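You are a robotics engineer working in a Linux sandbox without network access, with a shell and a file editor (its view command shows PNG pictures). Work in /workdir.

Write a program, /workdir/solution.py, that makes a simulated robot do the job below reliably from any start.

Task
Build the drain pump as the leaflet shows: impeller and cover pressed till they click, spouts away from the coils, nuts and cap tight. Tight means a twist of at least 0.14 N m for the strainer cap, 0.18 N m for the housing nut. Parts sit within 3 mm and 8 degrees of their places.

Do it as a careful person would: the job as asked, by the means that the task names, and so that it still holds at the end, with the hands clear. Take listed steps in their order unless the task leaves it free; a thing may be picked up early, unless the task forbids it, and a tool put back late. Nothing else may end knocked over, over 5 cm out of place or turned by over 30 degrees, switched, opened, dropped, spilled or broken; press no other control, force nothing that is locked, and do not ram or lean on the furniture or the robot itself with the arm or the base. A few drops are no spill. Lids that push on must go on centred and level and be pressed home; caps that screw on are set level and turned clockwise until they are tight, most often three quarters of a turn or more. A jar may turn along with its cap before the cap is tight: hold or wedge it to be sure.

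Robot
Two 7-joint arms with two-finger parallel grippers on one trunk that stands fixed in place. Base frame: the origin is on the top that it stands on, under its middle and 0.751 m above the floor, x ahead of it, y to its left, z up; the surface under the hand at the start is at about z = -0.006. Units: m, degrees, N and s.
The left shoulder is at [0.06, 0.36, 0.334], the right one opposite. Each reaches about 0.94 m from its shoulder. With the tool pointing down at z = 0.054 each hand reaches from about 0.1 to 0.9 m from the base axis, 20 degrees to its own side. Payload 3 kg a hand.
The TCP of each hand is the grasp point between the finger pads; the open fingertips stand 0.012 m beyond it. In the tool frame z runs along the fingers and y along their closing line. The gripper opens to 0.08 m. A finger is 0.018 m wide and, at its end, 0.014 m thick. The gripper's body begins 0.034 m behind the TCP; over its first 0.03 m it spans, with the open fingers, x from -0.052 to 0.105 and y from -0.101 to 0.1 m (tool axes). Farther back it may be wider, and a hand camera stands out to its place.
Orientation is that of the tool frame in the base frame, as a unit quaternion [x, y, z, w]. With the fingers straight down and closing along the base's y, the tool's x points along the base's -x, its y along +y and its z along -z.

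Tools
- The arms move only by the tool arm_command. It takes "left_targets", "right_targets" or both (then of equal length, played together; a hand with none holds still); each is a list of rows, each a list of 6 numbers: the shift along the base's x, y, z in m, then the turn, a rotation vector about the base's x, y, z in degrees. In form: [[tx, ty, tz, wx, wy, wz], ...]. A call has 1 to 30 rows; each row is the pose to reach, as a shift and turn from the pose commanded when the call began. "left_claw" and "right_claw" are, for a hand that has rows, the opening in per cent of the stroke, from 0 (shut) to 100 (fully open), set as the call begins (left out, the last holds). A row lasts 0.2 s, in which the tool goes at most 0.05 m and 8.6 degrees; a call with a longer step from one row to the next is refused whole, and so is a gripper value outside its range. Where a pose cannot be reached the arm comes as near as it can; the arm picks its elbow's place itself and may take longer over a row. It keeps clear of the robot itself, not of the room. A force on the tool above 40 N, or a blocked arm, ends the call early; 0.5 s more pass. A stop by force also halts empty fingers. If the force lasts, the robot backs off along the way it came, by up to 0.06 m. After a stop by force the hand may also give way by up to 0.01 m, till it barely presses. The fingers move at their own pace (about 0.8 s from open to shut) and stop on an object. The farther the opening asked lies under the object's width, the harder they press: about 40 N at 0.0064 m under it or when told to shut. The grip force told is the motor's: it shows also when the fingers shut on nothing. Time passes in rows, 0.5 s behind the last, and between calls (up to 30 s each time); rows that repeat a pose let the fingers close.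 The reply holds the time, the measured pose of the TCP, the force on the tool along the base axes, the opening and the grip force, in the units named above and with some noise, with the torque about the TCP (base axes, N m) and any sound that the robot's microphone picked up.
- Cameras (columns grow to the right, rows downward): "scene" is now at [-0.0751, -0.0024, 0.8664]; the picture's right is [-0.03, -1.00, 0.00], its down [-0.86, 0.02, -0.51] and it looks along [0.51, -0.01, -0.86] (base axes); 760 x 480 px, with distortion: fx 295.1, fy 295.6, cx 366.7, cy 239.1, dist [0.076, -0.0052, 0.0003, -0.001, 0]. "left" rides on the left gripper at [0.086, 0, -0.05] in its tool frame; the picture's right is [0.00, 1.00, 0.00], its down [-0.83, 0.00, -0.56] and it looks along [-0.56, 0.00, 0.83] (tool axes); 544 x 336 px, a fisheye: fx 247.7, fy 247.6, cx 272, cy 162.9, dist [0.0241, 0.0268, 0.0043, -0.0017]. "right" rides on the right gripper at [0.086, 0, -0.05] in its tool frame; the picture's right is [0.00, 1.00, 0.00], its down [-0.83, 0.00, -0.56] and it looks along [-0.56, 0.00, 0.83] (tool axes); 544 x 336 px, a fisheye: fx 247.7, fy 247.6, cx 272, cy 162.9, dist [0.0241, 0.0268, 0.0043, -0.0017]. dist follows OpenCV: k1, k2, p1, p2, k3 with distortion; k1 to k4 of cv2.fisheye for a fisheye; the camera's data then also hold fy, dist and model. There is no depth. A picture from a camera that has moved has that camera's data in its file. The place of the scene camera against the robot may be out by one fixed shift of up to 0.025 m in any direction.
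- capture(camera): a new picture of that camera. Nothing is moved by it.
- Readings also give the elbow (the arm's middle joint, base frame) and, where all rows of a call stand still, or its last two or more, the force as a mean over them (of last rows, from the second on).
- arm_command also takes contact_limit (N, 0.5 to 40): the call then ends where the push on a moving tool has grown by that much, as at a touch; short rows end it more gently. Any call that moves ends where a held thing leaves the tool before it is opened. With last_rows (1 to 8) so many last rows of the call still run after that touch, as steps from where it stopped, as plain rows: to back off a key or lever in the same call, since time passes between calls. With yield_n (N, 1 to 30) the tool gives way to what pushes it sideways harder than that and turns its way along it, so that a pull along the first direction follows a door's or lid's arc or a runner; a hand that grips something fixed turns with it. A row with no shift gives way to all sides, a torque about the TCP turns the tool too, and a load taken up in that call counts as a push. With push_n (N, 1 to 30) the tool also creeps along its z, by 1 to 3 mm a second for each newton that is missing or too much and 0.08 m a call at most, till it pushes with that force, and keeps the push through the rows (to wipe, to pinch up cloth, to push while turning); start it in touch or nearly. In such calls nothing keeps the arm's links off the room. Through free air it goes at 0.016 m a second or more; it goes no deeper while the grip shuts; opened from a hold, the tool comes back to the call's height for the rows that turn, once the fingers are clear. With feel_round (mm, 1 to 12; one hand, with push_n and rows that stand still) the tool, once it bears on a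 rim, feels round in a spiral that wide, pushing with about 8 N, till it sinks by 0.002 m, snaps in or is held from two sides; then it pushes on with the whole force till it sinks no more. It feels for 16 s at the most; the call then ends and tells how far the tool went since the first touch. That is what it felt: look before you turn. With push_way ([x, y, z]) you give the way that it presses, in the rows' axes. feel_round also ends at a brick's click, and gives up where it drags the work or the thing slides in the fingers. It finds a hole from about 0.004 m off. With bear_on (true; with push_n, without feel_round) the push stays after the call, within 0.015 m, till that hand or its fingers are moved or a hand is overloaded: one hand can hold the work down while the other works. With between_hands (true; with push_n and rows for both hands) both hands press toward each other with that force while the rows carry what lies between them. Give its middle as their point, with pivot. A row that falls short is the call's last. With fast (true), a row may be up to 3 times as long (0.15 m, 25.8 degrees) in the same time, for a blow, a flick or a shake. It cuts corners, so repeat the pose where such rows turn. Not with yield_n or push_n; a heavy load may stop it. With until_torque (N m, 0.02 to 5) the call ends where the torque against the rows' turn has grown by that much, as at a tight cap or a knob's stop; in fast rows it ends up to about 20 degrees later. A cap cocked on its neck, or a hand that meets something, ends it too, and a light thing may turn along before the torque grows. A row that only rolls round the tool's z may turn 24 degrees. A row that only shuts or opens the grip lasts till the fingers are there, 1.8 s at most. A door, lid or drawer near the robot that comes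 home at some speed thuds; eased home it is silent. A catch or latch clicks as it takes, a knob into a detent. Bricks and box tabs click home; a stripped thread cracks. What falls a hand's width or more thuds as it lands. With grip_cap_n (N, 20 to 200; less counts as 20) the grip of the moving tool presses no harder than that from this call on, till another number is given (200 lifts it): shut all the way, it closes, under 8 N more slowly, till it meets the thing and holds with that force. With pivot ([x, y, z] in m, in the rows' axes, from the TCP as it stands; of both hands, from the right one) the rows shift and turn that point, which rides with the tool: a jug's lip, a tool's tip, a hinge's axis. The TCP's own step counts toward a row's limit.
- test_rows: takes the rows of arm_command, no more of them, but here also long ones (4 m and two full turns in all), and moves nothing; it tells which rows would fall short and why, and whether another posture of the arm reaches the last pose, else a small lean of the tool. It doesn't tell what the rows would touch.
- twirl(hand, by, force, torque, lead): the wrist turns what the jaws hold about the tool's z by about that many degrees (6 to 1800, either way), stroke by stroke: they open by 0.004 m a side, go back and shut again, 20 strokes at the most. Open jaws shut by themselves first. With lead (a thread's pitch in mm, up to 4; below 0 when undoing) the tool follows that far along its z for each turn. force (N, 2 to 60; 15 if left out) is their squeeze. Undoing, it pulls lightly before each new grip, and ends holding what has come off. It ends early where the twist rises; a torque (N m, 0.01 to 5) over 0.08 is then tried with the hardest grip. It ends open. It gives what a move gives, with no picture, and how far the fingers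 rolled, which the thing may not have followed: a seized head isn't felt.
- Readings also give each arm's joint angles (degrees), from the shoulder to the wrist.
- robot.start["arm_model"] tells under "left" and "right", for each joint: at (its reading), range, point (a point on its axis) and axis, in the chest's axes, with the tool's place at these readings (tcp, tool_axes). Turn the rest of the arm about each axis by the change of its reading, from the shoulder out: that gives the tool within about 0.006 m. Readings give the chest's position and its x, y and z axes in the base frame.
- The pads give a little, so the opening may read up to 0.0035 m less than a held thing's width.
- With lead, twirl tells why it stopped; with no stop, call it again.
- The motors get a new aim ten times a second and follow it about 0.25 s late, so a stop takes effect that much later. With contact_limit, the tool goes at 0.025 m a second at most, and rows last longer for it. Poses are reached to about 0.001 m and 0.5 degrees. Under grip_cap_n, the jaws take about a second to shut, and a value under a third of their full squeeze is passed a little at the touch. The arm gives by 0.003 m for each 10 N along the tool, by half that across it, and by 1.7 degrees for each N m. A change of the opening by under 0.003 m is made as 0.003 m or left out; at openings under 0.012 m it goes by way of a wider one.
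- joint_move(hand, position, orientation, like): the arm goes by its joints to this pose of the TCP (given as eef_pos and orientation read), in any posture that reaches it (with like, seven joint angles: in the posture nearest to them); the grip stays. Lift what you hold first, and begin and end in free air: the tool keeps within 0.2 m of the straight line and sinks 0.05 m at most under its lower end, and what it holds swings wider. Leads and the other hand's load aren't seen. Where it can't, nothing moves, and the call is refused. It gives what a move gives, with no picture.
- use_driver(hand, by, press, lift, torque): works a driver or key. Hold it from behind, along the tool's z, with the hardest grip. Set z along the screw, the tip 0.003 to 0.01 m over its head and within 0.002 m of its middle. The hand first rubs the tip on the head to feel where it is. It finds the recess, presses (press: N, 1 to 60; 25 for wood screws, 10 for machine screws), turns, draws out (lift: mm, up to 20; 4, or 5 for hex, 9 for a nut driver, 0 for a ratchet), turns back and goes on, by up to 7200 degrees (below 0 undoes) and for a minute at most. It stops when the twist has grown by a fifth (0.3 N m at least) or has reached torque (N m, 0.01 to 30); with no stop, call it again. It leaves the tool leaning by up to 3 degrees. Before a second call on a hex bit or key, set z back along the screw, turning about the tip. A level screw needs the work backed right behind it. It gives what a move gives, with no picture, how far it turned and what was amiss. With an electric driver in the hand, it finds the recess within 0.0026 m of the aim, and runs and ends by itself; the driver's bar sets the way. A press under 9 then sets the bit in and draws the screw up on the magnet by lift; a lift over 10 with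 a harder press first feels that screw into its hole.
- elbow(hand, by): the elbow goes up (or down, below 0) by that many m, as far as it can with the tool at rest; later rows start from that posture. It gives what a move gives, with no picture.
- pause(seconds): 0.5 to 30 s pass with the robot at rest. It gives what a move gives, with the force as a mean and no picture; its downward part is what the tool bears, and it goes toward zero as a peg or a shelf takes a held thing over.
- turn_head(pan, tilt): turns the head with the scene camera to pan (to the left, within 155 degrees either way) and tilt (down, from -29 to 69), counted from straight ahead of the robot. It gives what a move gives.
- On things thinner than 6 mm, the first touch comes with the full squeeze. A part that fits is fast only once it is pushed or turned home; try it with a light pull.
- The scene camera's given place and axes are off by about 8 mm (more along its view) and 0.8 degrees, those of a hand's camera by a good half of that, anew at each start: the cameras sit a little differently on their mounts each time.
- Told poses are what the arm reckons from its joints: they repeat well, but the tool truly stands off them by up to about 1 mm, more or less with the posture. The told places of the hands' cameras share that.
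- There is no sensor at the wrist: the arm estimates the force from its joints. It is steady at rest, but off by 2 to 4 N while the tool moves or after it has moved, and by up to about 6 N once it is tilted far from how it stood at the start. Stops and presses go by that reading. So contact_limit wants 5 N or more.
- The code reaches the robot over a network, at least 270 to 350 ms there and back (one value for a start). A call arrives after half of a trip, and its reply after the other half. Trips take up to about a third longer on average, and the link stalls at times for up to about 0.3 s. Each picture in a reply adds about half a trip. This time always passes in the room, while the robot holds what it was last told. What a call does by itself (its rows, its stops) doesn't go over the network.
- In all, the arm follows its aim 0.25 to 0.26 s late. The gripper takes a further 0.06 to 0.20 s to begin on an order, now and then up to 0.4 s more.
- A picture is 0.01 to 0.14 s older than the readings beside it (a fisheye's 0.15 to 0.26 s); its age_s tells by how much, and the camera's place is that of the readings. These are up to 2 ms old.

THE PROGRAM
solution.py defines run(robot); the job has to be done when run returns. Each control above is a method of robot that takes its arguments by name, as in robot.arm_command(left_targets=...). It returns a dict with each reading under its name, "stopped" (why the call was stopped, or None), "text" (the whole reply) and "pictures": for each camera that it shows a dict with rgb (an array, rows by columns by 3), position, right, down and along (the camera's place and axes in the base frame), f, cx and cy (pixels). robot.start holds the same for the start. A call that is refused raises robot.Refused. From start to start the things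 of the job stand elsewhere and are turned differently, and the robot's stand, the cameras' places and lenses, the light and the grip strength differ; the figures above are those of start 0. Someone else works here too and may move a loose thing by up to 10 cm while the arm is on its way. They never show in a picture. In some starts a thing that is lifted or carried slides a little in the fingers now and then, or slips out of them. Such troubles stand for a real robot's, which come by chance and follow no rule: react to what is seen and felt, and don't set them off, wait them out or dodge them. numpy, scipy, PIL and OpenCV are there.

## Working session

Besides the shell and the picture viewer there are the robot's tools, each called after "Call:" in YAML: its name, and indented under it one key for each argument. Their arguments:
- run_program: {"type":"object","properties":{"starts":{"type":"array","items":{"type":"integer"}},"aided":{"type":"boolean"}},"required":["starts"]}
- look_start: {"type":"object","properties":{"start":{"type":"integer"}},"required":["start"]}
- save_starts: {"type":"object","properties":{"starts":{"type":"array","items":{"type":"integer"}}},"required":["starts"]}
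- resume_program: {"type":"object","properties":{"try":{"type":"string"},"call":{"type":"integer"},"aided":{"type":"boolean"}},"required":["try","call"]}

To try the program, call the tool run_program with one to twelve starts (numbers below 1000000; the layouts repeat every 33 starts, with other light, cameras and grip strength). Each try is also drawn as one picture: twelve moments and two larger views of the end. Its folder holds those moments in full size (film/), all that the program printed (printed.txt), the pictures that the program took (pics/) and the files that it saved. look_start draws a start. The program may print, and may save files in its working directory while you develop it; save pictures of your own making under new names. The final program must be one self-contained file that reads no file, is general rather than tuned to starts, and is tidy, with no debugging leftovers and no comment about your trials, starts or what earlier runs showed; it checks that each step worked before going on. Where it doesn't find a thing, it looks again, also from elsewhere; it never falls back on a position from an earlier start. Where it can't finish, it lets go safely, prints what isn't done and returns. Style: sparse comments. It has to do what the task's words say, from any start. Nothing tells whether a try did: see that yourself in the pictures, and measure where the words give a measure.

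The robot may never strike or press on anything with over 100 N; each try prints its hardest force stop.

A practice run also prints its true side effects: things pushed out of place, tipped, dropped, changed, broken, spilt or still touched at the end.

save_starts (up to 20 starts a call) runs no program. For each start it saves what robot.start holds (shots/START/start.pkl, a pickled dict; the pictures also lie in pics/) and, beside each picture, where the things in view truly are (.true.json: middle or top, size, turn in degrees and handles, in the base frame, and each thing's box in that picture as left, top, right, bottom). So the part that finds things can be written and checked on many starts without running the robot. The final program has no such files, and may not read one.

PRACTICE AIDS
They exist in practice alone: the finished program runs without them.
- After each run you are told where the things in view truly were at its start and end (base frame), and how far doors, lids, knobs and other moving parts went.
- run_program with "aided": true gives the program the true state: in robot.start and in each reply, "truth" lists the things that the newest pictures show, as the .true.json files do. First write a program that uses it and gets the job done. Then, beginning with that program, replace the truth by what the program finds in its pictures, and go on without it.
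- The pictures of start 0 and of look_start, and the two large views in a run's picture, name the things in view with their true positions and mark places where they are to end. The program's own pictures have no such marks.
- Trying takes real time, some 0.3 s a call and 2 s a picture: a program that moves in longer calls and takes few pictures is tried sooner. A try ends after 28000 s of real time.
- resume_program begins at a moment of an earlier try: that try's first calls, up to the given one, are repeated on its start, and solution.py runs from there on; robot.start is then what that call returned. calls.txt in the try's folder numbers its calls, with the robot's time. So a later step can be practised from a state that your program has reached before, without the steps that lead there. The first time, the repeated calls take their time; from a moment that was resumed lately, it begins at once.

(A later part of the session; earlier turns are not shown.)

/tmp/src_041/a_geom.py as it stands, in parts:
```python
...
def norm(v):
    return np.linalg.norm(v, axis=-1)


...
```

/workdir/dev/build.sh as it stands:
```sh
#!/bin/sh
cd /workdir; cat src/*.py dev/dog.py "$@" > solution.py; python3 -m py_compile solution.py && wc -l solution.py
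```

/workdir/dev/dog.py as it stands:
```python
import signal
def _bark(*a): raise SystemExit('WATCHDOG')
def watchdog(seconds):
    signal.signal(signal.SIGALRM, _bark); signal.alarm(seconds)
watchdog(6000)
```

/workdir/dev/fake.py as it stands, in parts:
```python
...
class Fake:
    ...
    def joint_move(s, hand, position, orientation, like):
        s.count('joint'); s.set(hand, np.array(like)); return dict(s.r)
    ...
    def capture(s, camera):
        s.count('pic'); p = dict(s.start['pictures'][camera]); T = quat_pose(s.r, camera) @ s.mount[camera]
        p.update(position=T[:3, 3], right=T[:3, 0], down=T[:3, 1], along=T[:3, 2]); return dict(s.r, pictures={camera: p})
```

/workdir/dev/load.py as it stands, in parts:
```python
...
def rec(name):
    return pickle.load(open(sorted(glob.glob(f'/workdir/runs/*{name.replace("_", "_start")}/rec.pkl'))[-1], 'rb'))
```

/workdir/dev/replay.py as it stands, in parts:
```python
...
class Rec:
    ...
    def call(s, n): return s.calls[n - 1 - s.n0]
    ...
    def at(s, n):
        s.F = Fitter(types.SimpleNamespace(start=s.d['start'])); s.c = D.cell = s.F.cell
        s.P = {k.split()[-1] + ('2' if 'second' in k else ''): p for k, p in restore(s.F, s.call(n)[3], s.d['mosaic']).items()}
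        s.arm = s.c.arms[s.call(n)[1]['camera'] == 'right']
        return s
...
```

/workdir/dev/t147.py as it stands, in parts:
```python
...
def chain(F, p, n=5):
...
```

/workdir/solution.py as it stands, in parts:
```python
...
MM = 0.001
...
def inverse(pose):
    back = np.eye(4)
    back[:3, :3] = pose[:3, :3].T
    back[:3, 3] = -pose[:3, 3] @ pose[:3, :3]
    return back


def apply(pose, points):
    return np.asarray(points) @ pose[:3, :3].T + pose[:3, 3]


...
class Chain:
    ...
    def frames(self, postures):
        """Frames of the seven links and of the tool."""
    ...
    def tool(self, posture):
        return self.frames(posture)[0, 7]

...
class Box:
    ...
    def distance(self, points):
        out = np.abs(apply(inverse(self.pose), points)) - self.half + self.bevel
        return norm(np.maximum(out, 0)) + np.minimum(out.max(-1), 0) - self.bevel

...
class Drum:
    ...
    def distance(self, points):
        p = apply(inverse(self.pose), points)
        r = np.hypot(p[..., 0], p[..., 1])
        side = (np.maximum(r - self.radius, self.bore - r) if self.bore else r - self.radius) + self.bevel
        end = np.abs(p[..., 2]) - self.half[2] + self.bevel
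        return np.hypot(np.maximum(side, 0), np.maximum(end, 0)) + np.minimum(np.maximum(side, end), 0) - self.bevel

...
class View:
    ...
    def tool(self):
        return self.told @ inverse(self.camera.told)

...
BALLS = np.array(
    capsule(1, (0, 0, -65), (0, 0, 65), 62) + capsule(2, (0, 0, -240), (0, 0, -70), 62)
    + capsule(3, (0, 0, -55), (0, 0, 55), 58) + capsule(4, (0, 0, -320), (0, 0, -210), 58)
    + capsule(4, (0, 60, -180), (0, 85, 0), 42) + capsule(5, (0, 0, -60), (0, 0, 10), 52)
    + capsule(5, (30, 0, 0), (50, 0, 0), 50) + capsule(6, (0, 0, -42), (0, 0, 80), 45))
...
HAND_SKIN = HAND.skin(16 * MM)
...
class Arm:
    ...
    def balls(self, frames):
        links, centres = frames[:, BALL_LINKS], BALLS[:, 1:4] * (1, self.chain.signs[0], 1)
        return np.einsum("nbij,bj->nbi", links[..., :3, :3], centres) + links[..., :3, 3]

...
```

View /workdir/v/inner049.png

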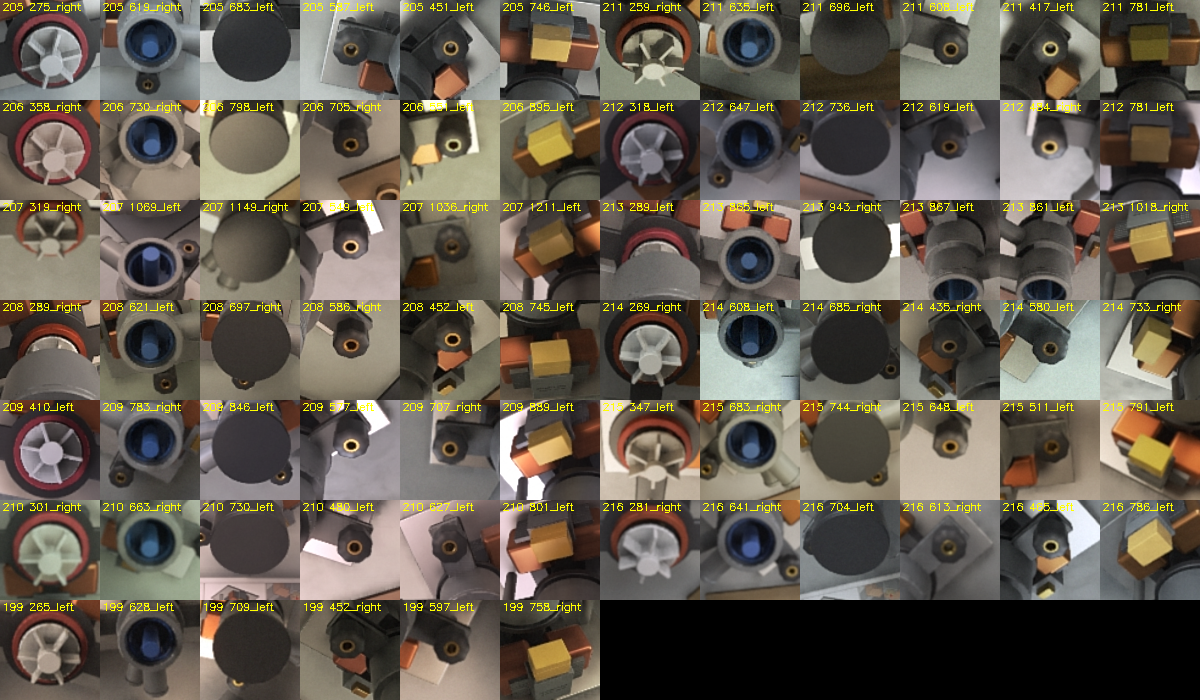

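```bash
cd /workdir && dev/build.sh dev/wrap.py && tail -3 solution.py
```

```text
2269 solution.py
    if not r: log('REPLAN', self.side, self.posture)
    return r
Arm.walk = walk_
```

Call:
run_program:
  starts: [207,211,213,215]
  aided: true

```text
start 207: the program ran to its end; ended at 1805 s after 880 calls; force stops 0; side effects: none; picture: runs/050_start207/film.png
truly, at the start (base frame, m): pump motor middle [0.252, 0.212, 0.033], turned 103.0 degrees; magnet rotor middle [0.383, 0.398, 0.034], turned -19.0 degrees; brass bearing middle [0.315, 0.434, 0.007], turned -45.0 degrees; red pump seal middle [0.311, 0.571, 0.005], turned 68.0 degrees; pump housing middle [0.435, -0.096, 0.04], turned -110.0 degrees; blue strainer middle [0.456, 0.516, 0.023], turned -114.0 degrees; white impeller middle [0.172, 0.535, 0.002], turned 30.0 degrees; strainer cap middle [0.418, 0.103, 0.007], turned -113.0 degrees; housing nut middle [0.153, 0.058, 0.005], turned -173.0 degrees; housing nut middle [0.285, -0.116, 0.012], turned 124.0 degrees; yellow terminal cover middle [0.267, 0.472, 0.01], turned 110.0 degrees; pump leaflet middle [0.585, 0.224, 0.126], turned -89.0 degrees; rotor board middle [0.32, 0.495, 0.003], turned -96.0 degrees; housing board middle [0.304, -0.042, -0.003], turned -73.0 degrees
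truly, at the end (base frame, m): pump motor middle [0.251, 0.211, 0.033], turned 102.0 degrees; pump housing middle [0.222, 0.205, 0.092], turned 102.0 degrees; strainer cap middle [0.239, 0.209, 0.133], turned -40.0 degrees; housing nut middle [0.252, 0.148, 0.07], turned 153.0 degrees; housing nut middle [0.226, 0.269, 0.07], turned 133.0 degrees; yellow terminal cover middle [0.299, 0.222, 0.046], turned 102.0 degrees
rotor: the arm did not arrive: stopped (right hand): the held thing left the tool; the commanded pose is now the measured one

start 211: the program ran to its end; ended at 1645 s after 761 calls; force stops 0; side effects: none; picture: runs/050_start211/film.png
truly, at the start (base frame, m): pump motor middle [0.313, -0.116, 0.039], turned 15.0 degrees; magnet rotor middle [0.447, 0.173, 0.04], turned -119.0 degrees; brass bearing middle [0.3, 0.311, 0.005], turned -50.0 degrees; red pump seal middle [0.338, 0.22, 0.012], turned 42.0 degrees; pump housing middle [0.455, -0.398, 0.046], turned 152.0 degrees; blue strainer middle [0.467, 0.083, 0.028], turned -122.0 degrees; white impeller middle [0.261, 0.106, 0.016], turned 158.0 degrees; strainer cap middle [0.319, -0.257, 0.022], turned 33.0 degrees; housing nut middle [0.313, -0.399, 0.018], turned 159.0 degrees; housing nut middle [0.221, -0.365, 0.012], turned -75.0 degrees; yellow terminal cover middle [0.223, 0.287, 0.012], turned 84.0 degrees; pump leaflet middle [0.627, 0.052, 0.132], turned -86.0 degrees; rotor board middle [0.343, 0.189, 0.009], turned -85.0 degrees; housing board middle [0.364, -0.321, 0.003], turned -82.0 degrees
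truly, at the end (base frame, m): pump motor middle [0.355, -0.092, 0.039], turned -21.0 degrees; pump housing middle [0.365, -0.064, 0.098], turned -22.0 degrees; strainer cap middle [0.359, -0.08, 0.14], turned 34.0 degrees; housing nut middle [0.417, -0.103, 0.076], turned 175.0 degrees; housing nut middle [0.301, -0.058, 0.076], turned -143.0 degrees; yellow terminal cover middle [0.337, -0.137, 0.052], turned 159.0 degrees
strainer cap: the arm did not arrive: stopped (left hand): the held thing left the tool; the commanded pose is now the measured one

start 213: the program ran to its end; ended at 1686 s after 802 calls; force stops 0; side effects: none; picture: runs/050_start213/film.png
truly, at the start (base frame, m): pump motor middle [0.293, 0.063, 0.032], turned -78.0 degrees; magnet rotor middle [0.205, 0.228, 0.025], turned -119.0 degrees; brass bearing middle [0.472, 0.354, 0.006], turned 41.0 degrees; red pump seal middle [0.25, 0.436, 0.001], turned -84.0 degrees; pump housing middle [0.324, -0.312, 0.039], turned -126.0 degrees; blue strainer middle [0.319, 0.241, 0.025], turned -60.0 degrees; white impeller middle [0.437, 0.213, 0.009], turned 172.0 degrees; strainer cap middle [0.369, -0.174, 0.015], turned 28.0 degrees; housing nut middle [0.067, -0.163, 0.003], turned -46.0 degrees; housing nut middle [0.147, -0.195, 0.003], turned 148.0 degrees; yellow terminal cover middle [0.279, 0.315, 0.009], turned -145.0 degrees; pump leaflet middle [0.611, -0.042, 0.125], turned -96.0 degrees; rotor board middle [0.35, 0.308, 0.002], turned -95.0 degrees
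truly, at the end (base frame, m): pump motor middle [0.29, 0.066, 0.032], turned -81.0 degrees; pump housing middle [0.319, 0.071, 0.091], turned -81.0 degrees; strainer cap middle [0.302, 0.068, 0.133], turned -7.0 degrees; housing nut middle [0.312, 0.007, 0.069], turned -46.0 degrees; housing nut middle [0.292, 0.129, 0.069], turned -4.0 degrees; yellow terminal cover middle [0.242, 0.058, 0.045], turned 100.0 degrees
bearing: the arm did not arrive: stopped (left hand): the held thing left the tool; the commanded pose is now the measured one
bearing: the fingers did not close on it properly

start 215: the program ran to its end; ended at 1598 s after 698 calls; force stops 0; side effects: none; picture: runs/050_start215/film.png
truly, at the start (base frame, m): pump motor middle [0.326, 0.116, 0.039], turned 16.0 degrees; magnet rotor middle [0.373, 0.293, 0.04], turned -27.0 degrees; brass bearing middle [0.438, 0.336, 0.013], turned -10.0 degrees; red pump seal middle [0.398, 0.458, 0.009], turned -43.0 degrees; pump housing middle [0.412, -0.112, 0.046], turned -30.0 degrees; blue strainer middle [0.247, 0.326, 0.032], turned 40.0 degrees; white impeller middle [0.24, 0.448, 0.014], turned -129.0 degrees; strainer cap middle [0.218, -0.045, 0.02], turned 110.0 degrees; housing nut middle [0.21, -0.221, 0.018], turned 41.0 degrees; housing nut middle [0.153, -0.134, 0.01], turned 23.0 degrees; yellow terminal cover middle [0.323, 0.484, 0.008], turned 8.0 degrees; pump leaflet middle [0.625, 0.213, 0.132], turned -90.0 degrees; rotor board middle [0.359, 0.349, 0.009], turned -96.0 degrees
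truly, at the end (base frame, m): pump motor middle [0.33, 0.12, 0.039], turned 16.0 degrees; pump housing middle [0.323, 0.148, 0.098], turned 16.0 degrees; strainer cap middle [0.328, 0.131, 0.14], turned 34.0 degrees; housing nut middle [0.267, 0.115, 0.076], turned -80.0 degrees; housing nut middle [0.387, 0.148, 0.076], turned 7.0 degrees; yellow terminal cover middle [0.343, 0.073, 0.052], turned -165.0 degrees
bearing: it is no longer where it was
```

```bash
cd /workdir && cat src/*.py > solution.py; python3 - <<'E'
import pickle
d=pickle.load(open('runs/050_start211/rec.pkl','rb'))
last=None
for i,(c,a,r,_) in enumerate(d['calls']):
    if isinstance(r,dict):
        for t in r.get('truth') or []:
            if t['name']=='pump motor':
                cur=(round(t['centre'][0]*1000),round(t['centre'][1]*1000),round(t['yaw']))
                if cur!=last: print(i+1,c,cur); last=cur
E
grep -n "=====\|screw" runs/050_start211/log.txt | cut -c1-100
```

```text
1 arm_command (313, -116, 15)
289 arm_command (313, -116, 16)
331 arm_command (313, -116, 15)
335 arm_command (313, -116, 16)
336 arm_command (313, -116, 15)
339 arm_command (313, -116, 16)
429 joint_move (354, -93, -19)
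540 arm_command (354, -92, -19)
542 arm_command (354, -92, -20)
665 arm_command (355, -92, -21)
36:  76    142s  install ======== rotor
72: 102    222s  install ======== bearing
119: 145    309s  install ======== impeller
168: 184    386s  install ======== seal
225: 231    476s  install ======== housing
278: 260    529s  install ======== first housing nut
316: 295    597s    screw 
400: 379    796s  install ======== second housing nut
509: 486   1028s    screw 
599: 576   1228s  install ======== strainer
635: 604   1276s  install ======== strainer cap
687: 646   1353s    screw 
719: 677   1451s  install ======== terminal cover
```

```bash
cd /workdir && sed -n 385,470p runs/050_start211/log.txt | cut -c1-230
```

```text
 366    774s      . l 6 [ 0.    0.    0.18  0.    0.   65.  ] {'left_claw': 42.5} at [62.03 -0.29 93.22] F [1.1, 0.8, -0.2] Tz -0.02 gap 0.0345 0.0 
 367    776s      . l 7 [  0.     0.    -0.18   0.     0.   -65.  ] {'until_torque': 0.3, 'left_claw': 0.0} at [61.64  0.54 93.02] F [-0.8, 2.9, 1.7] Tz -0.21 gap 0.0244 41.2 stopped in row 4 (left hand): the torque grew by the am
 368    778s      . l 4 [ 0.49 -0.43 -0.02 -0.11 -0.04 21.93] {'left_claw': 42.5} at [61.74  0.52 92.92] F [0.3, -0.1, 0.5] Tz -0.14 gap 0.0343 0.0 
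 369    780s      . l 8 [  0.     0.    -0.04   0.     0.   -15.  ] {'until_torque': 0.3, 'left_claw': 0.0} at [61.68  0.32 93.02] F [1.3, -1.2, -0.1] Tz -0.32 gap 0.0248 40.9 stopped in row 4 (left hand): the torque grew by the a
 370    781s      . l 3 [ 0.39 -0.23 -0.02  0.04 -0.11  1.06] {'left_claw': 42.5} at [61.78  0.3  93.02] F [0.4, 0.4, 0.2] Tz -0.09 gap 0.0347 0.1 
 371    783s      . l 8 [  0.     0.    -0.04   0.     0.   -15.  ] {'until_torque': 0.3, 'left_claw': 0.0} at [61.68  0.32 92.92] F [0.1, 1.6, 1.6] Tz -0.24 gap 0.0244 41.2 stopped in row 3 (left hand): the torque grew by the amo
 372    785s      . l 3 [ 0.39 -0.23  0.08  0.04 -0.11  0.33] {'left_claw': 42.5} at [61.78  0.3  92.92] F [1.1, 0.4, 0.0] Tz -0.1 gap 0.0345 0.1 
 373    786s      . l 8 [  0.     0.    -0.04   0.     0.   -15.  ] {'until_torque': 0.3, 'left_claw': 0.0} at [61.66  0.23 92.92] F [0.3, 1.8, -0.5] Tz -0.32 gap 0.0244 40.3 stopped in row 3 (left hand): the torque grew by the am
 374    788s      . l 3 [ 0.39 -0.13  0.08  0.04 -0.11  0.23] {'left_claw': 42.5} at [61.78  0.3  92.82] F [0.4, 0.5, -0.6] Tz -0.13 gap 0.0345 0.1 
 375    789s      . l 3 [-0.  0. 30. -0.  0.  0.] {} at [ 61.83   0.07 123.12] F [1.0, 1.7, -0.9] Tz -0.19 gap 0.0345 0.1 
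 379    796s        refine follow_pump 0.58
 379    796s      follow_pump -> 2 pump err [-1.29  0.03  0.37 -0.74] [1]
 379    796s      refine review 0.71
 379    796s    review -> 0.2 err [-0.05  0.23  0.17] tilt 0.9/0 yaw 15.3/-148.0 TRUE on pump [-0.18 -0.06 66.17] home 66 tilt 0 yaw -164.0 [6]
 379    796s  install -> DONE first housing nut TRUE on pump [-0.18 -0.06 66.17] home 66 tilt 0 yaw -164.0 [486]
 379    796s  install ======== second housing nut
 381    800s      . l 11 [-133.55 -257.87  -71.98  -11.35   12.8   -22.01] {} at [ 215.1 -361.5  110.6] F [0.2, 0.4, 0.4] Tz -0.07 gap 0.0345 0.1 
 383    802s      . l 2 [  0.    -0.01 -10.48  -0.     0.     0.  ] {} at [ 215.1 -361.7   99.9] F [0.4, 0.9, 0.2] Tz 0.01 gap 0.0345 0.0 
 386    807s      . l 17 [139.61 302.7  312.77  -2.3  -11.53  22.46] {} at [ 56.69  31.35 412.43] F [-0.3, -0.8, -0.5] Tz -0.04 gap 0.0345 0.1 
 390    814s        refine right_way_round 0.49
 390    814s        refine right_way_round 0.51
 390    814s        refine right_way_round 0.43
 390    814s      recognise -> second housing nut 3 0.60 err [-0.08  0.07 -0.12] tilt 87.5/90 yaw -167.3/-75.0 [2]
 390    814s    inspect -> True err [-0.08  0.07 -0.12] tilt 87.5/90 yaw -166.5/-75.0 [15]
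 390    814s    next_move -> right cost 10.6 lean 126 STAGED [20]
 390    814s    take 
 391    837s      . r 1 [0. 0. 0. 0. 0. 0.] {'right_claw': 48.8} at [  56.4 -747.   293.8] F [0.6, -2.6, 0.6] Tz -0.02 gap 0.0389 0.1 
 398    855s      . r 12 [-44.14 214.5  -97.86   5.86  14.05  57.54] {} at [ 228.2 -362.5   63.7] F [1.2, -2.8, 1.7] Tz -0.12 gap 0.0389 0.0 
 399    855s      refine take 0.60
 400    858s      . r 10 [  0.89  -0.47 -45.     0.     0.     0.  ] {'contact_limit': 8} at [ 229.4 -363.6   18.3] F [1.1, -2.6, 2.9] Tz -0.2 gap 0.0389 0.1 
 401    859s      . r 1 [0. 0. 0. 0. 0. 0.] {'right_claw': 0.0} at [ 229.4 -363.6   18.4] F [1.1, -2.7, 2.9] Tz -0.19 gap 0.0244 41.3 
 402    859s      see_load -> 0.49 err [ 1.52 -0.51 -0.27] tilt 87.6/90 yaw -165.4/-75.0 [0]
 403    862s      . r 5 [-0.89  0.47 45.   -0.   -0.   -0.  ] {} at [ 228.6 -362.    63.1] F [0.5, -1.3, 2.7] Tz -0.17 gap 0.0244 41.2 
 403    862s    take -> err [1.02 0.16 0.58] tilt 87.4/90 yaw -166.9/-75.0 [32]
 403    862s    set_down 
 403    862s      hover 
 405    867s        . r 14 [200.4  296.44  86.46  23.09 -36.01  37.31] {} at [428.6 -65.9 149.5] F [1.3, -2.3, 0.2] Tz 0.06 gap 0.0244 41.1 
 408    874s          see_load -> 0.60 err [0.15 0.6  1.24] tilt 92.1/93 yaw -125.7/133.0 [0]
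 408    874s          see_load -> 0.59 err [0.44 0.78 2.08] tilt 92.3/93 yaw -126.4/133.0 [0]
 408    874s          see_load -> 0.60 err [0.16 0.6  1.15] tilt 91.9/93 yaw -125.0/133.0 [0]
 408    874s          see_load -> 0.66 err [-1.22 -0.57 -0.43] tilt 98.8/93 yaw -132.8/133.0 [0]
 408    874s          see_load -> 0.45 err [-0.02  0.4   0.11] tilt 86.2/93 yaw 39.7/133.0 [0]
 408    874s        check_load -> err [-0.22  0.32  1.4 ] tilt 91.9/93 yaw -124.8/133.0 [1]
 409    878s      . r 9 [  0.09  -0.12 -40.85   1.19  -1.2   -0.29] {'contact_limit': 6} at [219.8   9.9  23.1] F [0.3, -0.7, 0.9] Tz 0.02 gap 0.0244 41.0 
 410    880s      . r 4 [ 0.  0. -6.  0. -0.  0.] {'contact_limit': 6} at [219.4   9.3  18.8] F [0.3, -1.1, 0.8] Tz -0.02 gap 0.0244 41.1 stopped in row 4 (right hand): the force on the tool changed by as much as was asked; the co
 410    880s      let_go 
 411    881s        . r 1 [0. 0. 0. 0. 0. 0.] {'right_claw': 42.5} at [219.5   9.4  18.8] F [0.1, -1.1, 0.9] Tz -0.05 gap 0.0343 0.0 
 412    883s        . r 5 [ 0.  0. 45.  0.  0.  0.] {} at [219.6   9.8  63.7] F [0.1, 0.0, 1.9] Tz -0.2 gap 0.0343 0.1 
 414    888s      . r 20 [  30.37   14.85   36.38   21.37   25.4  -107.98] {} at [250.5  24.3 100.4] F [0.2, -3.4, -0.1] Tz 0.13 gap 0.0343 0.0 
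 416    891s      . r 8 [ -9.53  10.32  14.66   7.93  13.74 -43.79] {} at [240.7  34.8 115.7] F [0.2, -1.8, 1.1] Tz -0.13 gap 0.0343 0.0 
 421    898s        refine right_way_round 0.58
 421    898s      recognise -> second housing nut 3 0.72 err [0.28 0.51 0.69] tilt 91.1/90 yaw -135.2/136.0 [1]
 421    898s    inspect -> True err [0.28 0.51 0.69] tilt 91.1/90 yaw -134.5/136.0 [13]
 421    898s    next_move -> right cost 5.7 lean 42 STAGED [4]
 421    898s    take 
 422    904s      . r 1 [0. 0. 0. 0. 0. 0.] {'right_claw': 48.8} at [216.9  20.1 117.8] F [-0.5, -1.5, 1.3] Tz -0.08 gap 0.0394 0.0 
 424    910s      refine take 0.73
 425    914s      . r 10 [  0.76  -0.11 -45.     0.    -0.    -0.  ] {'contact_limit': 8} at [237.5  26.9  19.7] F [0.7, -1.6, 2.6] Tz -0.09 gap 0.0394 0.0 
 426    915s      . r 1 [0. 0. 0. 0. 0. 0.] {'right_claw': 0.0} at [237.5  26.8  19.7] F [0.8, -1.8, 2.8] Tz -0.09 gap 0.024 41.2 
 427    915s      see_load -> 0.73 err [1.28 0.49 0.12] tilt 89.9/90 yaw 3.1/135.0 [0]
 428    918s      . r 5 [-0.76  0.11 45.   -0.    0.    0.  ] {} at [236.5  26.5  64.2] F [1.2, -2.3, 1.7] Tz -0.1 gap 0.024 41.2 
 428    918s    take -> err [0.69 0.44 1.23] tilt 90.9/90 yaw -127.4/135.0 [15]
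 428    918s    set_down 
 428    918s      hover 
 430    923s          see_load -> 0.71 err [0.24 0.61 1.31] tilt 12.6/13 yaw -119.9/14.0 [0]
 430    923s          see_load -> 0.61 err [-0.97 -1.47  2.34] tilt 0.4/13 yaw -119.9/14.0 [0]
 430    923s          see_load -> 0.72 err [0.18 0.55 1.29] tilt 12.7/13 yaw -119.9/14.0 [0]
 430    923s          see_load -> 0.63 err [0.06 0.31 2.28] tilt 3.3/13 yaw -119.9/14.0 [0]
 430    923s          see_load -> 0.68 err [-0.01  0.25  1.5 ] tilt 20.6/13 yaw -119.8/14.0 [0]
 430    923s        check_load -> err [0.69 0.91 1.08] tilt 14.0/13 yaw -119.9/14.0 [1]
 431    926s      . r 9 [  0.   0. -40.  -0.   0.   0.] {'contact_limit': 6} at [315.   60.7  34.5] F [1.2, -2.8, 2.3] Tz -0.1 gap 0.024 40.9 
 432    928s      . r 3 [ 0.  0. -6.  0. -0.  0.] {'contact_limit': 6} at [315.2  61.1  30.9] F [0.4, -3.8, 7.5] Tz -0.1 gap 0.024 41.0 
 432    928s      let_go 
 433    929s        . r 1 [0. 0. 0. 0. 0. 0.] {'right_claw': 42.5} at [315.2  61.2  30.8] F [0.9, -3.0, 2.0] Tz -0.09 gap 0.034 0.1 
 434    931s        . r 5 [ 0.  0. 45.  0.  0.  0.] {} at [315.2  60.   74.2] F [1.0, -1.8, 0.4] Tz -0.06 gap 0.034 0.0 
 440    940s      recognise -> second housing nut 3 0.74 err [-0.05 -0.2   1.2 ] tilt 2.1/0 yaw 0.1/15.0 [0]
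 440    940s    inspect -> True err [-0.05 -0.2   1.2 ] tilt 0.0/0 yaw 0.0/15.0 [8]
 440    940s    next_move -> left cost 1.7 lean 6 direct [1]
 440    940s    take 
 441    944s      . l 1 [0. 0. 0. 0. 0. 0.] {'left_claw': 48.8} at [ 56.4 747.  293.7] F [0.6, 1.4, -1.6] Tz -0.18 gap 0.0385 0.1 
 448    960s      refine take 0.75
 449    964s      . l 10 [ -0.38  -0.06 -45.     0.    -0.     0.  ] {'contact_limit': 8} at [315.5  61.6  26.3] F [1.2, 1.5, -0.4] Tz -0.12 gap 0.0385 0.1 
 450    965s      . l 1 [0. 0. 0. 0. 0. 0.] {'left_claw': 0.0} at [315.5  61.7  26.3] F [1.1, 1.5, -0.4] Tz -0.12 gap 0.0244 41.0 
 451    965s      see_load -> 0.69 err [ 1.07 -0.74  0.68] tilt 0.1/0 yaw 0.2/15.0 [0]
 452    967s      . l 5 [ 0.38  0.06 45.   -0.    0.   -0.  ] {} at [316.3  62.3  70.5] F [1.1, 1.5, -1.1] Tz -0.18 gap 0.0244 41.3 
 452    967s    take -> err [0.37 0.27 0.4 ] tilt 0.2/0 yaw 0.2/15.0 [20]
```

```bash
cd /workdir && cat dev/replay.py | head -50; python3 - <<'E'
import pickle
d=pickle.load(open('runs/050_start211/rec.pkl','rb'))
for i in (427,428,429):
    c,a,r,_=d['calls'][i]
    print(i+1,c,{k:v for k,v in a.items() if 'targets' not in k}); print(r['text'][:900])
E
```

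```text
exec(open('/workdir/dev/load.py').read())
_w = open('/workdir/dev/wrap.py').read(); exec(_w[:_w.index('main = run')])
np.set_printoptions(precision=2, suppress=True, linewidth=200)
class Rec:
    def __init__(s, name): s.d = rec(name); s.calls = s.d['calls']; s.n0 = s.d['n0'] * (s.d['n0'] > 1)
    def call(s, n): return s.calls[n - 1 - s.n0]
    def caps(s, a=0, b=9999): return [i + 1 + s.n0 for i, c in enumerate(s.calls) if c[0] == 'capture' and a <= i + 1 + s.n0 <= b]
    def at(s, n):
        s.F = Fitter(types.SimpleNamespace(start=s.d['start'])); s.c = D.cell = s.F.cell
        s.P = {k.split()[-1] + ('2' if 'second' in k else ''): p for k, p in restore(s.F, s.call(n)[3], s.d['mosaic']).items()}
        s.arm = s.c.arms[s.call(n)[1]['camera'] == 'right']
        return s
    def view(s, n):
        _, a, r, st = s.call(n); h = a['camera']; k = int(h == 'right'); p = dict(r['pictures'][h]); p['rgb'] = cv2.imdecode(p['rgb'], 1); l = st['loads'][k]
        return View(s.c.arms[k].camera, p, st['readings'][h + '_finger_gap'], l and Load(next(q for q in s.P.values() if q.name == l[0]), *(l[1:] + (None,))[:4]))
428 arm_command {}
time: 917.5
left_eef_pos: [0.0564, 0.747, 0.2938]
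left_orientation: [0.763, -0.638, 0.064, 0.082]
left_wrist_force: [0.8, 1.4, -1.5]
left_ft_torque: [-0.14, 0.12, -0.14]
left_finger_gap: 0.0345
left_gripper_force: 0.1
left_joint angles: [-125.5, -22.0, 33.4, 141.9, 11.2, 69.2, -0.2]
left_elbow: [0.1289, 0.3422, 0.6532]
right_eef_pos: [0.2365, 0.0265, 0.0642]
right_orientation: [-0.352, 0.839, -0.161, -0.381]
right_wrist_force: [1.2, -2.3, 1.7]
right_ft_torque: [0.33, -0.2, -0.1]
right_finger_gap: 0.024
right_gripper_force: 41.2
right_joint angles: [54.9, 34.0, 5.8, 114.7, 8.5, 79.2, 10.2]
right_elbow: [0.1941, -0.155, 0.5499]
right joints allow a turn about the tool's z of: [130.0, -270.0]
chest position: [-0.0001, -0.0001, 0.3339]
chest axes: [[1.0, 0.0, 0.0], [0.0, 1.0, 0.0], [0.0, 0.0, 1.0]]
head pan, tilt: [-4.9, 61.0]
429 joint_move {'hand': 'right', 'position': [0.3151703775151018, 0.060295100313619954, 0.07489528814634108], 'like': [57.480856613083525, 29.25530265215972, 1.460273071661613, 116.37232595197749, -1.3707121677316956, 62.38669181618092, -180.12892662315016], 'orientation': [0.840300750834827, 0.48514786232148305, -0.20951049975280642, 0.12096094545203726]}
time: 923.1
left_eef_pos: [0.0563, 0.7471, 0.2938]
left_orientation: [0.764, -0.637, 0.065, 0.082]
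left_wrist_force: [0.6, 1.5, -1.5]
left_ft_torque: [-0.16, 0.14, -0.15]
left_finger_gap: 0.0345
left_gripper_force: 0.0
left_joint angles: [-125.5, -22.0, 33.4, 141.9, 11.2, 69.2, -0.2]
left_elbow: [0.1289, 0.3422, 0.6532]
right_eef_pos: [0.3149, 0.0604, 0.0749]
right_orientation: [0.84, 0.485, -0.209, 0.122]
right_wrist_force: [1.9, -3.2, 0.8]
right_ft_torque: [0.33, 0.05, -0.17]
right_finger_gap: 0.024
right_gripper_force: 41.5
right_joint angles: [54.2, 29.3, 4.9, 116.4, -3.4, 62.4, -178.7]
right_elbow: [0.187, -0.1721, 0.5692]
chest position: [-0.0001, -0.0001, 0.3339]
chest axes: [[1.0, 0.0, 0.0], [0.0, 1.0, 0.0], [0.0, 0.0, 1.0]]
head pan, tilt: [-4.9, 61.0]
430 capture {'camera': 'right'}
taken
```

```bash
cd /workdir; cmp solution.py dev/final_048.py && echo same; cat > /tmp/t1.py <<'E'
exec(open('/workdir/dev/replay.py').read())
R=Rec('050_211').at(427); arm=R.arm; c=R.c
a=np.array(R.call(428)[2]['right_joint angles']); b=np.array(R.call(429)[2]['right_joint angles'])
for q in np.linspace(a,b,12):
    T=arm.chain.tool(q); pts=apply(inverse(c.pump.pose)@T,HAND_SKIN)
    fr=arm.chain.frames([q]); balls=apply(inverse(c.pump.pose),arm.balls(fr)[0])
    print(q.round(0),T[:3,3],'hand-pump',(c.pump.shape.distance(pts).min()/MM).round(),'links-pump',((c.pump.shape.distance(balls)-BALLS[:,4]).min()/MM).round())
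for n in range(376,432):
    cc,aa,r,_=R.call(n)
    if isinstance(r,dict): print(n,cc,[ (t['centre'],t['yaw']) for t in r.get('truth') or [] if t['name']=='pump motor'], r.get('right_joint angles'), r.get('left_joint angles'))
E
python3 /tmp/t1.py
```

```text
same
[ 55.  34.   6. 115.   8.  79.  10.] [0.24 0.03 0.06] hand-pump 12.0 links-pump 100.0
[ 55.  34.   6. 115.   7.  78.  -7.] [0.24 0.03 0.06] hand-pump 28.0 links-pump 102.0
[ 55.  33.   6. 115.   6.  76. -24.] [0.25 0.03 0.06] hand-pump 34.0 links-pump 104.0
[ 55.  33.   6. 115.   5.  75. -41.] [0.26 0.03 0.06] hand-pump 32.0 links-pump 107.0
[ 55.  32.   5. 115.   4.  73. -58.] [0.27 0.04 0.06] hand-pump 36.0 links-pump 110.0
[ 55.  32.   5. 115.   3.  72. -76.] [0.27 0.04 0.07] hand-pump 54.0 links-pump 113.0
[ 55.  31.   5. 116.   2.  70. -93.] [0.28 0.04 0.07] hand-pump 45.0 links-pump 116.0
[  54.   31.    5.  116.    1.   69. -110.] [0.29 0.05 0.07] hand-pump 33.0 links-pump 119.0
[  54.   31.    5.  116.   -0.   67. -127.] [0.29 0.05 0.07] hand-pump 36.0 links-pump 122.0
[  54.   30.    5.  116.   -1.   65. -144.] [0.3  0.05 0.07] hand-pump 51.0 links-pump 126.0
[  54.   30.    5.  116.   -2.   64. -162.] [0.31 0.06 0.07] hand-pump 69.0 links-pump 130.0
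[  54.   29.    5.  116.   -3.   62. -179.] [0.32 0.06 0.08] hand-pump 82.0 links-pump 134.0
376 joint_move [([0.313, -0.116, 0.039], 16.0)] [-125.2, -22.1, 33.2, 142.1, 11.1, 69.0, -0.1] [48.9, 12.1, 2.8, 127.1, 6.9, 40.9, 86.9]
377 capture [([0.313, -0.116, 0.039], 16.0)] None None
378 joint_move [([0.313, -0.116, 0.039], 16.0)] [-125.2, -22.1, 33.2, 142.1, 11.0, 69.0, -0.1] [54.9, 12.6, 4.3, 125.8, -8.0, 44.0, -62.3]
379 capture [([0.313, -0.116, 0.039], 16.0)] None None
380 test_rows [([0.313, -0.116, 0.039], 16.0)] None None
381 arm_command [([0.313, -0.116, 0.039], 16.0)] [-125.1, -22.1, 33.1, 142.1, 11.0, 68.9, -0.1] [57.6, 50.2, 23.9, 81.7, -9.2, 48.2, -70.7]
382 test_rows [([0.313, -0.116, 0.039], 16.0)] None None
383 arm_command [([0.313, -0.116, 0.039], 16.0)] [-125.1, -22.1, 33.1, 142.1, 11.0, 68.9, -0.1] [57.7, 51.3, 23.7, 81.6, -9.5, 47.2, -70.7]
384 capture [([0.313, -0.116, 0.039], 16.0)] None None
385 test_rows [([0.313, -0.116, 0.039], 16.0)] None None
386 arm_command [([0.313, -0.116, 0.039], 16.0)] [-125.1, -22.1, 33.1, 142.1, 11.0, 69.0, -0.1] [36.7, -15.2, 16.1, 125.5, 7.7, 59.1, -78.5]
387 joint_move [([0.313, -0.116, 0.039], 16.0)] [-125.1, -22.1, 33.1, 142.1, 11.0, 68.9, 0.0] [64.7, 55.6, 5.3, 71.5, 24.8, 57.3, 72.0]
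388 capture [([0.313, -0.116, 0.039], 16.0)] None None
389 joint_move [([0.313, -0.116, 0.039], 16.0)] [-125.1, -22.1, 33.1, 142.1, 11.0, 69.0, 0.0] [56.5, 64.7, 9.8, 62.1, 38.6, 68.3, 60.1]
390 capture [([0.313, -0.116, 0.039], 16.0)] None None
391 arm_command [([0.313, -0.116, 0.039], 16.0)] [-125.1, -22.1, 33.1, 142.1, 11.0, 68.9, 0.0] [56.5, 64.8, 9.8, 62.0, 38.5, 68.2, 60.2]
392 joint_move [([0.313, -0.116, 0.039], 16.0)] [-125.1, -22.1, 33.1, 142.1, 11.0, 68.9, 0.0] [55.0, 49.9, 10.7, 66.8, 37.5, 75.6, 67.3]
393 joint_move [([0.313, -0.116, 0.039], 16.0)] [-125.1, -22.1, 33.1, 142.1, 11.0, 68.9, 0.0] [-4.1, 26.1, 17.0, 91.5, 29.1, 73.9, 44.8]
394 joint_move [([0.313, -0.116, 0.039], 16.0)] [-125.0, -22.1, 33.0, 142.1, 11.0, 68.9, 0.0] [-59.8, 1.8, 20.2, 117.0, 20.2, 71.3, 22.1]
395 joint_move [([0.313, -0.116, 0.039], 16.0)] [-125.0, -22.1, 33.0, 142.1, 11.0, 68.9, 0.0] [-125.7, -22.1, 33.5, 142.0, 11.3, 69.3, -0.3]
396 joint_move [([0.313, -0.116, 0.039], 16.0)] [-60.2, -10.3, 16.0, 156.2, 1.3, 57.9, -1.0] [-125.7, -22.1, 33.6, 141.9, 11.3, 69.3, -0.2]
397 test_rows [([0.313, -0.116, 0.039], 16.0)] None None
398 arm_command [([0.313, -0.116, 0.039], 16.0)] [-34.3, 1.5, 37.4, 170.4, -10.1, 47.0, -0.9] [-125.7, -22.1, 33.5, 141.9, 11.3, 69.3, -0.2]
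399 capture [([0.313, -0.116, 0.039], 16.0)] None None
400 arm_command [([0.313, -0.116, 0.039], 16.0)] [-32.2, 16.6, 28.1, 166.6, -27.9, 40.4, 12.0] [-125.7, -22.0, 33.5, 141.9, 11.3, 69.3, -0.2]
401 arm_command [([0.313, -0.116, 0.039], 16.0)] [-32.2, 16.6, 28.2, 166.6, -27.9, 40.4, 12.0] [-125.7, -22.1, 33.5, 141.9, 11.3, 69.3, -0.2]
402 capture [([0.313, -0.116, 0.039], 16.0)] None None
403 arm_command [([0.313, -0.116, 0.039], 16.0)] [-33.9, 1.7, 36.9, 170.3, -10.1, 46.9, -0.7] [-125.6, -22.1, 33.5, 141.9, 11.3, 69.2, -0.2]
404 test_rows [([0.313, -0.116, 0.039], 16.0)] None None
405 arm_command [([0.313, -0.116, 0.039], 16.0)] [-18.4, 8.5, 55.0, 145.0, -13.7, 27.3, -4.5] [-125.6, -22.0, 33.5, 141.9, 11.3, 69.2, -0.2]
406 joint_move [([0.313, -0.116, 0.039], 16.0)] [42.6, 1.9, 11.6, 148.0, -11.1, 21.9, -5.5] [-125.6, -22.0, 33.5, 141.9, 11.3, 69.3, -0.2]
407 joint_move [([0.313, -0.116, 0.039], 16.0)] [53.1, 13.2, 11.8, 150.4, -141.1, 22.4, -22.1] [-125.6, -22.0, 33.5, 141.9, 11.3, 69.3, -0.2]
408 capture [([0.313, -0.116, 0.039], 16.0)] None None
409 arm_command [([0.313, -0.116, 0.039], 16.0)] [55.1, 20.9, 11.2, 148.9, -147.1, 29.9, -15.0] [-125.6, -22.0, 33.5, 141.9, 11.3, 69.2, -0.2]
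410 arm_command [([0.313, -0.116, 0.039], 16.0)] [55.1, 21.7, 11.4, 148.8, -147.4, 30.5, -14.7] [-125.6, -22.0, 33.5, 141.9, 11.3, 69.2, -0.2]
411 arm_command [([0.313, -0.116, 0.039], 16.0)] [55.1, 21.7, 11.3, 148.7, -147.4, 30.5, -14.7] [-125.6, -22.0, 33.5, 141.9, 11.3, 69.2, -0.2]
412 arm_command [([0.313, -0.116, 0.039], 16.0)] [54.9, 12.9, 10.9, 151.2, -142.9, 24.4, -19.4] [-125.6, -22.0, 33.5, 141.9, 11.3, 69.3, -0.2]
413 test_rows [([0.313, -0.116, 0.039], 16.0)] None None
414 arm_command [([0.313, -0.116, 0.039], 16.0)] [49.9, 9.2, 15.2, 147.8, -45.0, 30.1, -4.0] [-125.6, -22.0, 33.5, 141.9, 11.2, 69.2, -0.2]
415 test_rows [([0.313, -0.116, 0.039], 16.0)] None None
416 arm_command [([0.313, -0.116, 0.039], 16.0)] [44.5, 7.6, 20.2, 146.7, -5.2, 31.3, 3.0] [-125.6, -22.0, 33.5, 141.9, 11.2, 69.2, -0.2]
417 capture [([0.313, -0.116, 0.039], 16.0)] None None
418 joint_move [([0.313, -0.116, 0.039], 16.0)] [45.2, 6.8, 19.3, 146.2, 7.6, 37.5, -152.0] [-125.5, -22.0, 33.4, 141.9, 11.2, 69.2, -0.2]
419 capture [([0.313, -0.116, 0.039], 16.0)] None None
420 joint_move [([0.313, -0.116, 0.039], 16.0)] [44.3, 6.2, 24.1, 147.0, -14.8, 38.5, -201.6] [-125.5, -22.0, 33.4, 141.9, 11.2, 69.2, -0.2]
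421 capture [([0.313, -0.116, 0.039], 16.0)] None None
422 arm_command [([0.313, -0.116, 0.039], 16.0)] [44.4, 6.2, 24.1, 147.0, -14.7, 38.5, -201.5] [-125.5, -22.0, 33.4, 141.9, 11.2, 69.2, -0.2]
423 joint_move [([0.313, -0.116, 0.039], 16.0)] [55.4, 34.1, 5.1, 114.6, 8.7, 79.3, 10.0] [-125.5, -22.0, 33.4, 141.9, 11.2, 69.2, -0.2]
424 capture [([0.313, -0.116, 0.039], 16.0)] None None
425 arm_command [([0.313, -0.116, 0.039], 16.0)] [55.4, 40.0, 5.2, 112.7, 8.3, 75.3, 9.6] [-125.5, -22.0, 33.4, 141.9, 11.2, 69.2, -0.2]
426 arm_command [([0.313, -0.116, 0.039], 16.0)] [55.4, 40.0, 5.2, 112.7, 8.3, 75.3, 9.6] [-125.5, -22.0, 33.4, 141.9, 11.2, 69.2, -0.2]
427 capture [([0.313, -0.116, 0.039], 16.0)] None None
428 arm_command [([0.313, -0.116, 0.039], 16.0)] [54.9, 34.0, 5.8, 114.7, 8.5, 79.2, 10.2] [-125.5, -22.0, 33.4, 141.9, 11.2, 69.2, -0.2]
429 joint_move [([0.354, -0.093, 0.039], -19.0)] [54.2, 29.3, 4.9, 116.4, -3.4, 62.4, -178.7] [-125.5, -22.0, 33.4, 141.9, 11.2, 69.2, -0.2]
430 capture [([0.354, -0.093, 0.039], -19.0)] None None
431 arm_command [([0.354, -0.093, 0.039], -19.0)] [53.9, 34.4, 5.1, 115.4, -4.2, 58.4, -178.1] [-125.5, -22.0, 33.4, 141.9, 11.2, 69.2, -0.2]
```

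```bash
cd /workdir && timeout 550 python3 - <<'E'
import pickle, glob, numpy as np
for f in sorted(glob.glob('runs/0[345]*_start*/rec.pkl')):
    if f[5:8] not in ('032','033','037','040','041','043','050'): continue
    d=pickle.load(open(f,'rb')); last=None; prev=None
    for i,(c,a,r,_) in enumerate(d['calls']):
        if isinstance(r,dict):
            for t in r.get('truth') or []:
                if t['name']=='pump motor':
                    cur=np.r_[np.array(t['centre'][:2])*1000,t['yaw']]
                    if last is not None and (np.linalg.norm((cur-last)[:2])>12):
                        h=[(np.array(x[s+'_eef_pos'])*1000-np.r_[last[:2],0]).round() for x in (prev,r) if 'left_eef_pos' in x for s in ('left','right')]
                        print(f[5:17],i+1,c,(cur-last).round(),[v.tolist() for v in h if np.linalg.norm(v)<600])
                    last=cur
            if 'left_eef_pos' in r: prev=r
E
```

```text
041_start179 678 joint_move [ -8. -14.  -9.] [[-9.0, 285.0, 71.0], [48.0, -6.0, 104.0]]
041_start179 713 joint_move [-14. -13. -10.] [[58.0, 319.0, 70.0], [45.0, -15.0, 103.0]]
041_start179 761 joint_move [ 6. 16.  9.] [[44.0, -24.0, 107.0], [6.0, 276.0, 110.0]]
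050_start211 429 joint_move [ 41.  23. -35.] [[-76.0, 142.0, 64.0], [2.0, 176.0, 75.0]]
```

```bash
cd /workdir && sed -n 425,432p runs/050_start211/calls.txt; head -3 runs/050_start211/calls.txt; cat src/*.py > /tmp/base.py; cat /tmp/base.py - > solution.py <<'E'


def run(robot):
    def motor(r): return [(t['centre'], t['yaw']) for t in r.get('truth') or [] if t['name'] == 'pump motor']
    print(robot.start['time'], robot.start['right_joint angles'], motor(robot.start))
    r = robot.joint_move(hand='right', position=[0.3151703775151018, 0.060295100313619954, 0.07489528814634108], like=[57.480856613083525, 29.25530265215972, 1.460273071661613, 116.37232595197749, -1.3707121677316956, 62.38669181618092, -180.12892662315016], orientation=[0.840300750834827, 0.48514786232148305, -0.20951049975280642, 0.12096094545203726])
    print(r['time'], r['right_joint angles'], motor(r), r['stopped'])
    r = robot.capture(camera='scene'); print(motor(r))
E
```

```text
425 913.7 s arm_command
426 915.1 s arm_command
427 915.4 s capture
428 917.5 s arm_command
429 923.1 s joint_move
430 923.4 s capture
431 926.2 s arm_command
432 927.6 s arm_command
1 0.9 s arm_command
2 2.1 s arm_command
3 4.9 s joint_move
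```

Call:
resume_program:
  try: "050_start211"
  call: 428
  aided: true

```text
start 211: the program ran to its end; ended at 924 s after 2 calls; force stops 0; side effects: dp nut1 is still touched; picture: runs/051_start211/film.png
truly, at the start (base frame, m): pump motor middle [0.313, -0.116, 0.039], turned 15.0 degrees; magnet rotor middle [0.447, 0.173, 0.04], turned -119.0 degrees; brass bearing middle [0.3, 0.311, 0.005], turned -50.0 degrees; red pump seal middle [0.338, 0.22, 0.012], turned 42.0 degrees; pump housing middle [0.455, -0.398, 0.046], turned 152.0 degrees; blue strainer middle [0.467, 0.083, 0.028], turned -122.0 degrees; white impeller middle [0.261, 0.106, 0.016], turned 158.0 degrees; strainer cap middle [0.319, -0.257, 0.022], turned 33.0 degrees; housing nut middle [0.313, -0.399, 0.018], turned 159.0 degrees; housing nut middle [0.221, -0.365, 0.012], turned -75.0 degrees; yellow terminal cover middle [0.223, 0.287, 0.012], turned 84.0 degrees; pump leaflet middle [0.627, 0.052, 0.132], turned -86.0 degrees; rotor board middle [0.343, 0.189, 0.009], turned -85.0 degrees; housing board middle [0.364, -0.321, 0.003], turned -82.0 degrees
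truly, at the end (base frame, m): pump motor middle [0.355, -0.092, 0.039], turned -20.0 degrees; magnet rotor middle [0.359, -0.08, 0.052], turned 179.0 degrees; brass bearing middle [0.359, -0.08, 0.065], turned -120.0 degrees; red pump seal middle [0.359, -0.08, 0.065], turned -14.0 degrees; pump housing middle [0.365, -0.064, 0.098], turned -21.0 degrees; blue strainer middle [0.467, 0.083, 0.028], turned -122.0 degrees; white impeller middle [0.359, -0.08, 0.082], turned 76.0 degrees; strainer cap middle [0.319, -0.257, 0.022], turned 33.0 degrees; housing nut middle [0.417, -0.102, 0.076], turned 176.0 degrees; housing nut middle [0.313, 0.057, 0.055], turned 14.0 degrees; yellow terminal cover middle [0.223, 0.287, 0.012], turned 84.0 degrees; rotor board middle [0.343, 0.189, 0.009], turned -85.0 degrees; pump leaflet middle [0.627, 0.052, 0.132], turned -86.0 degrees; housing board middle [0.364, -0.321, 0.003], turned -82.0 degrees
917.5 [54.9, 34.0, 5.8, 114.7, 8.5, 79.2, 10.2] [([0.313, -0.116, 0.039], 16.0)]
922.9 [54.0, 29.3, 5.0, 116.4, -3.2, 62.3, -178.6] [([0.355, -0.092, 0.039], -20.0)] None
[([0.355, -0.092, 0.039], -20.0)]
```

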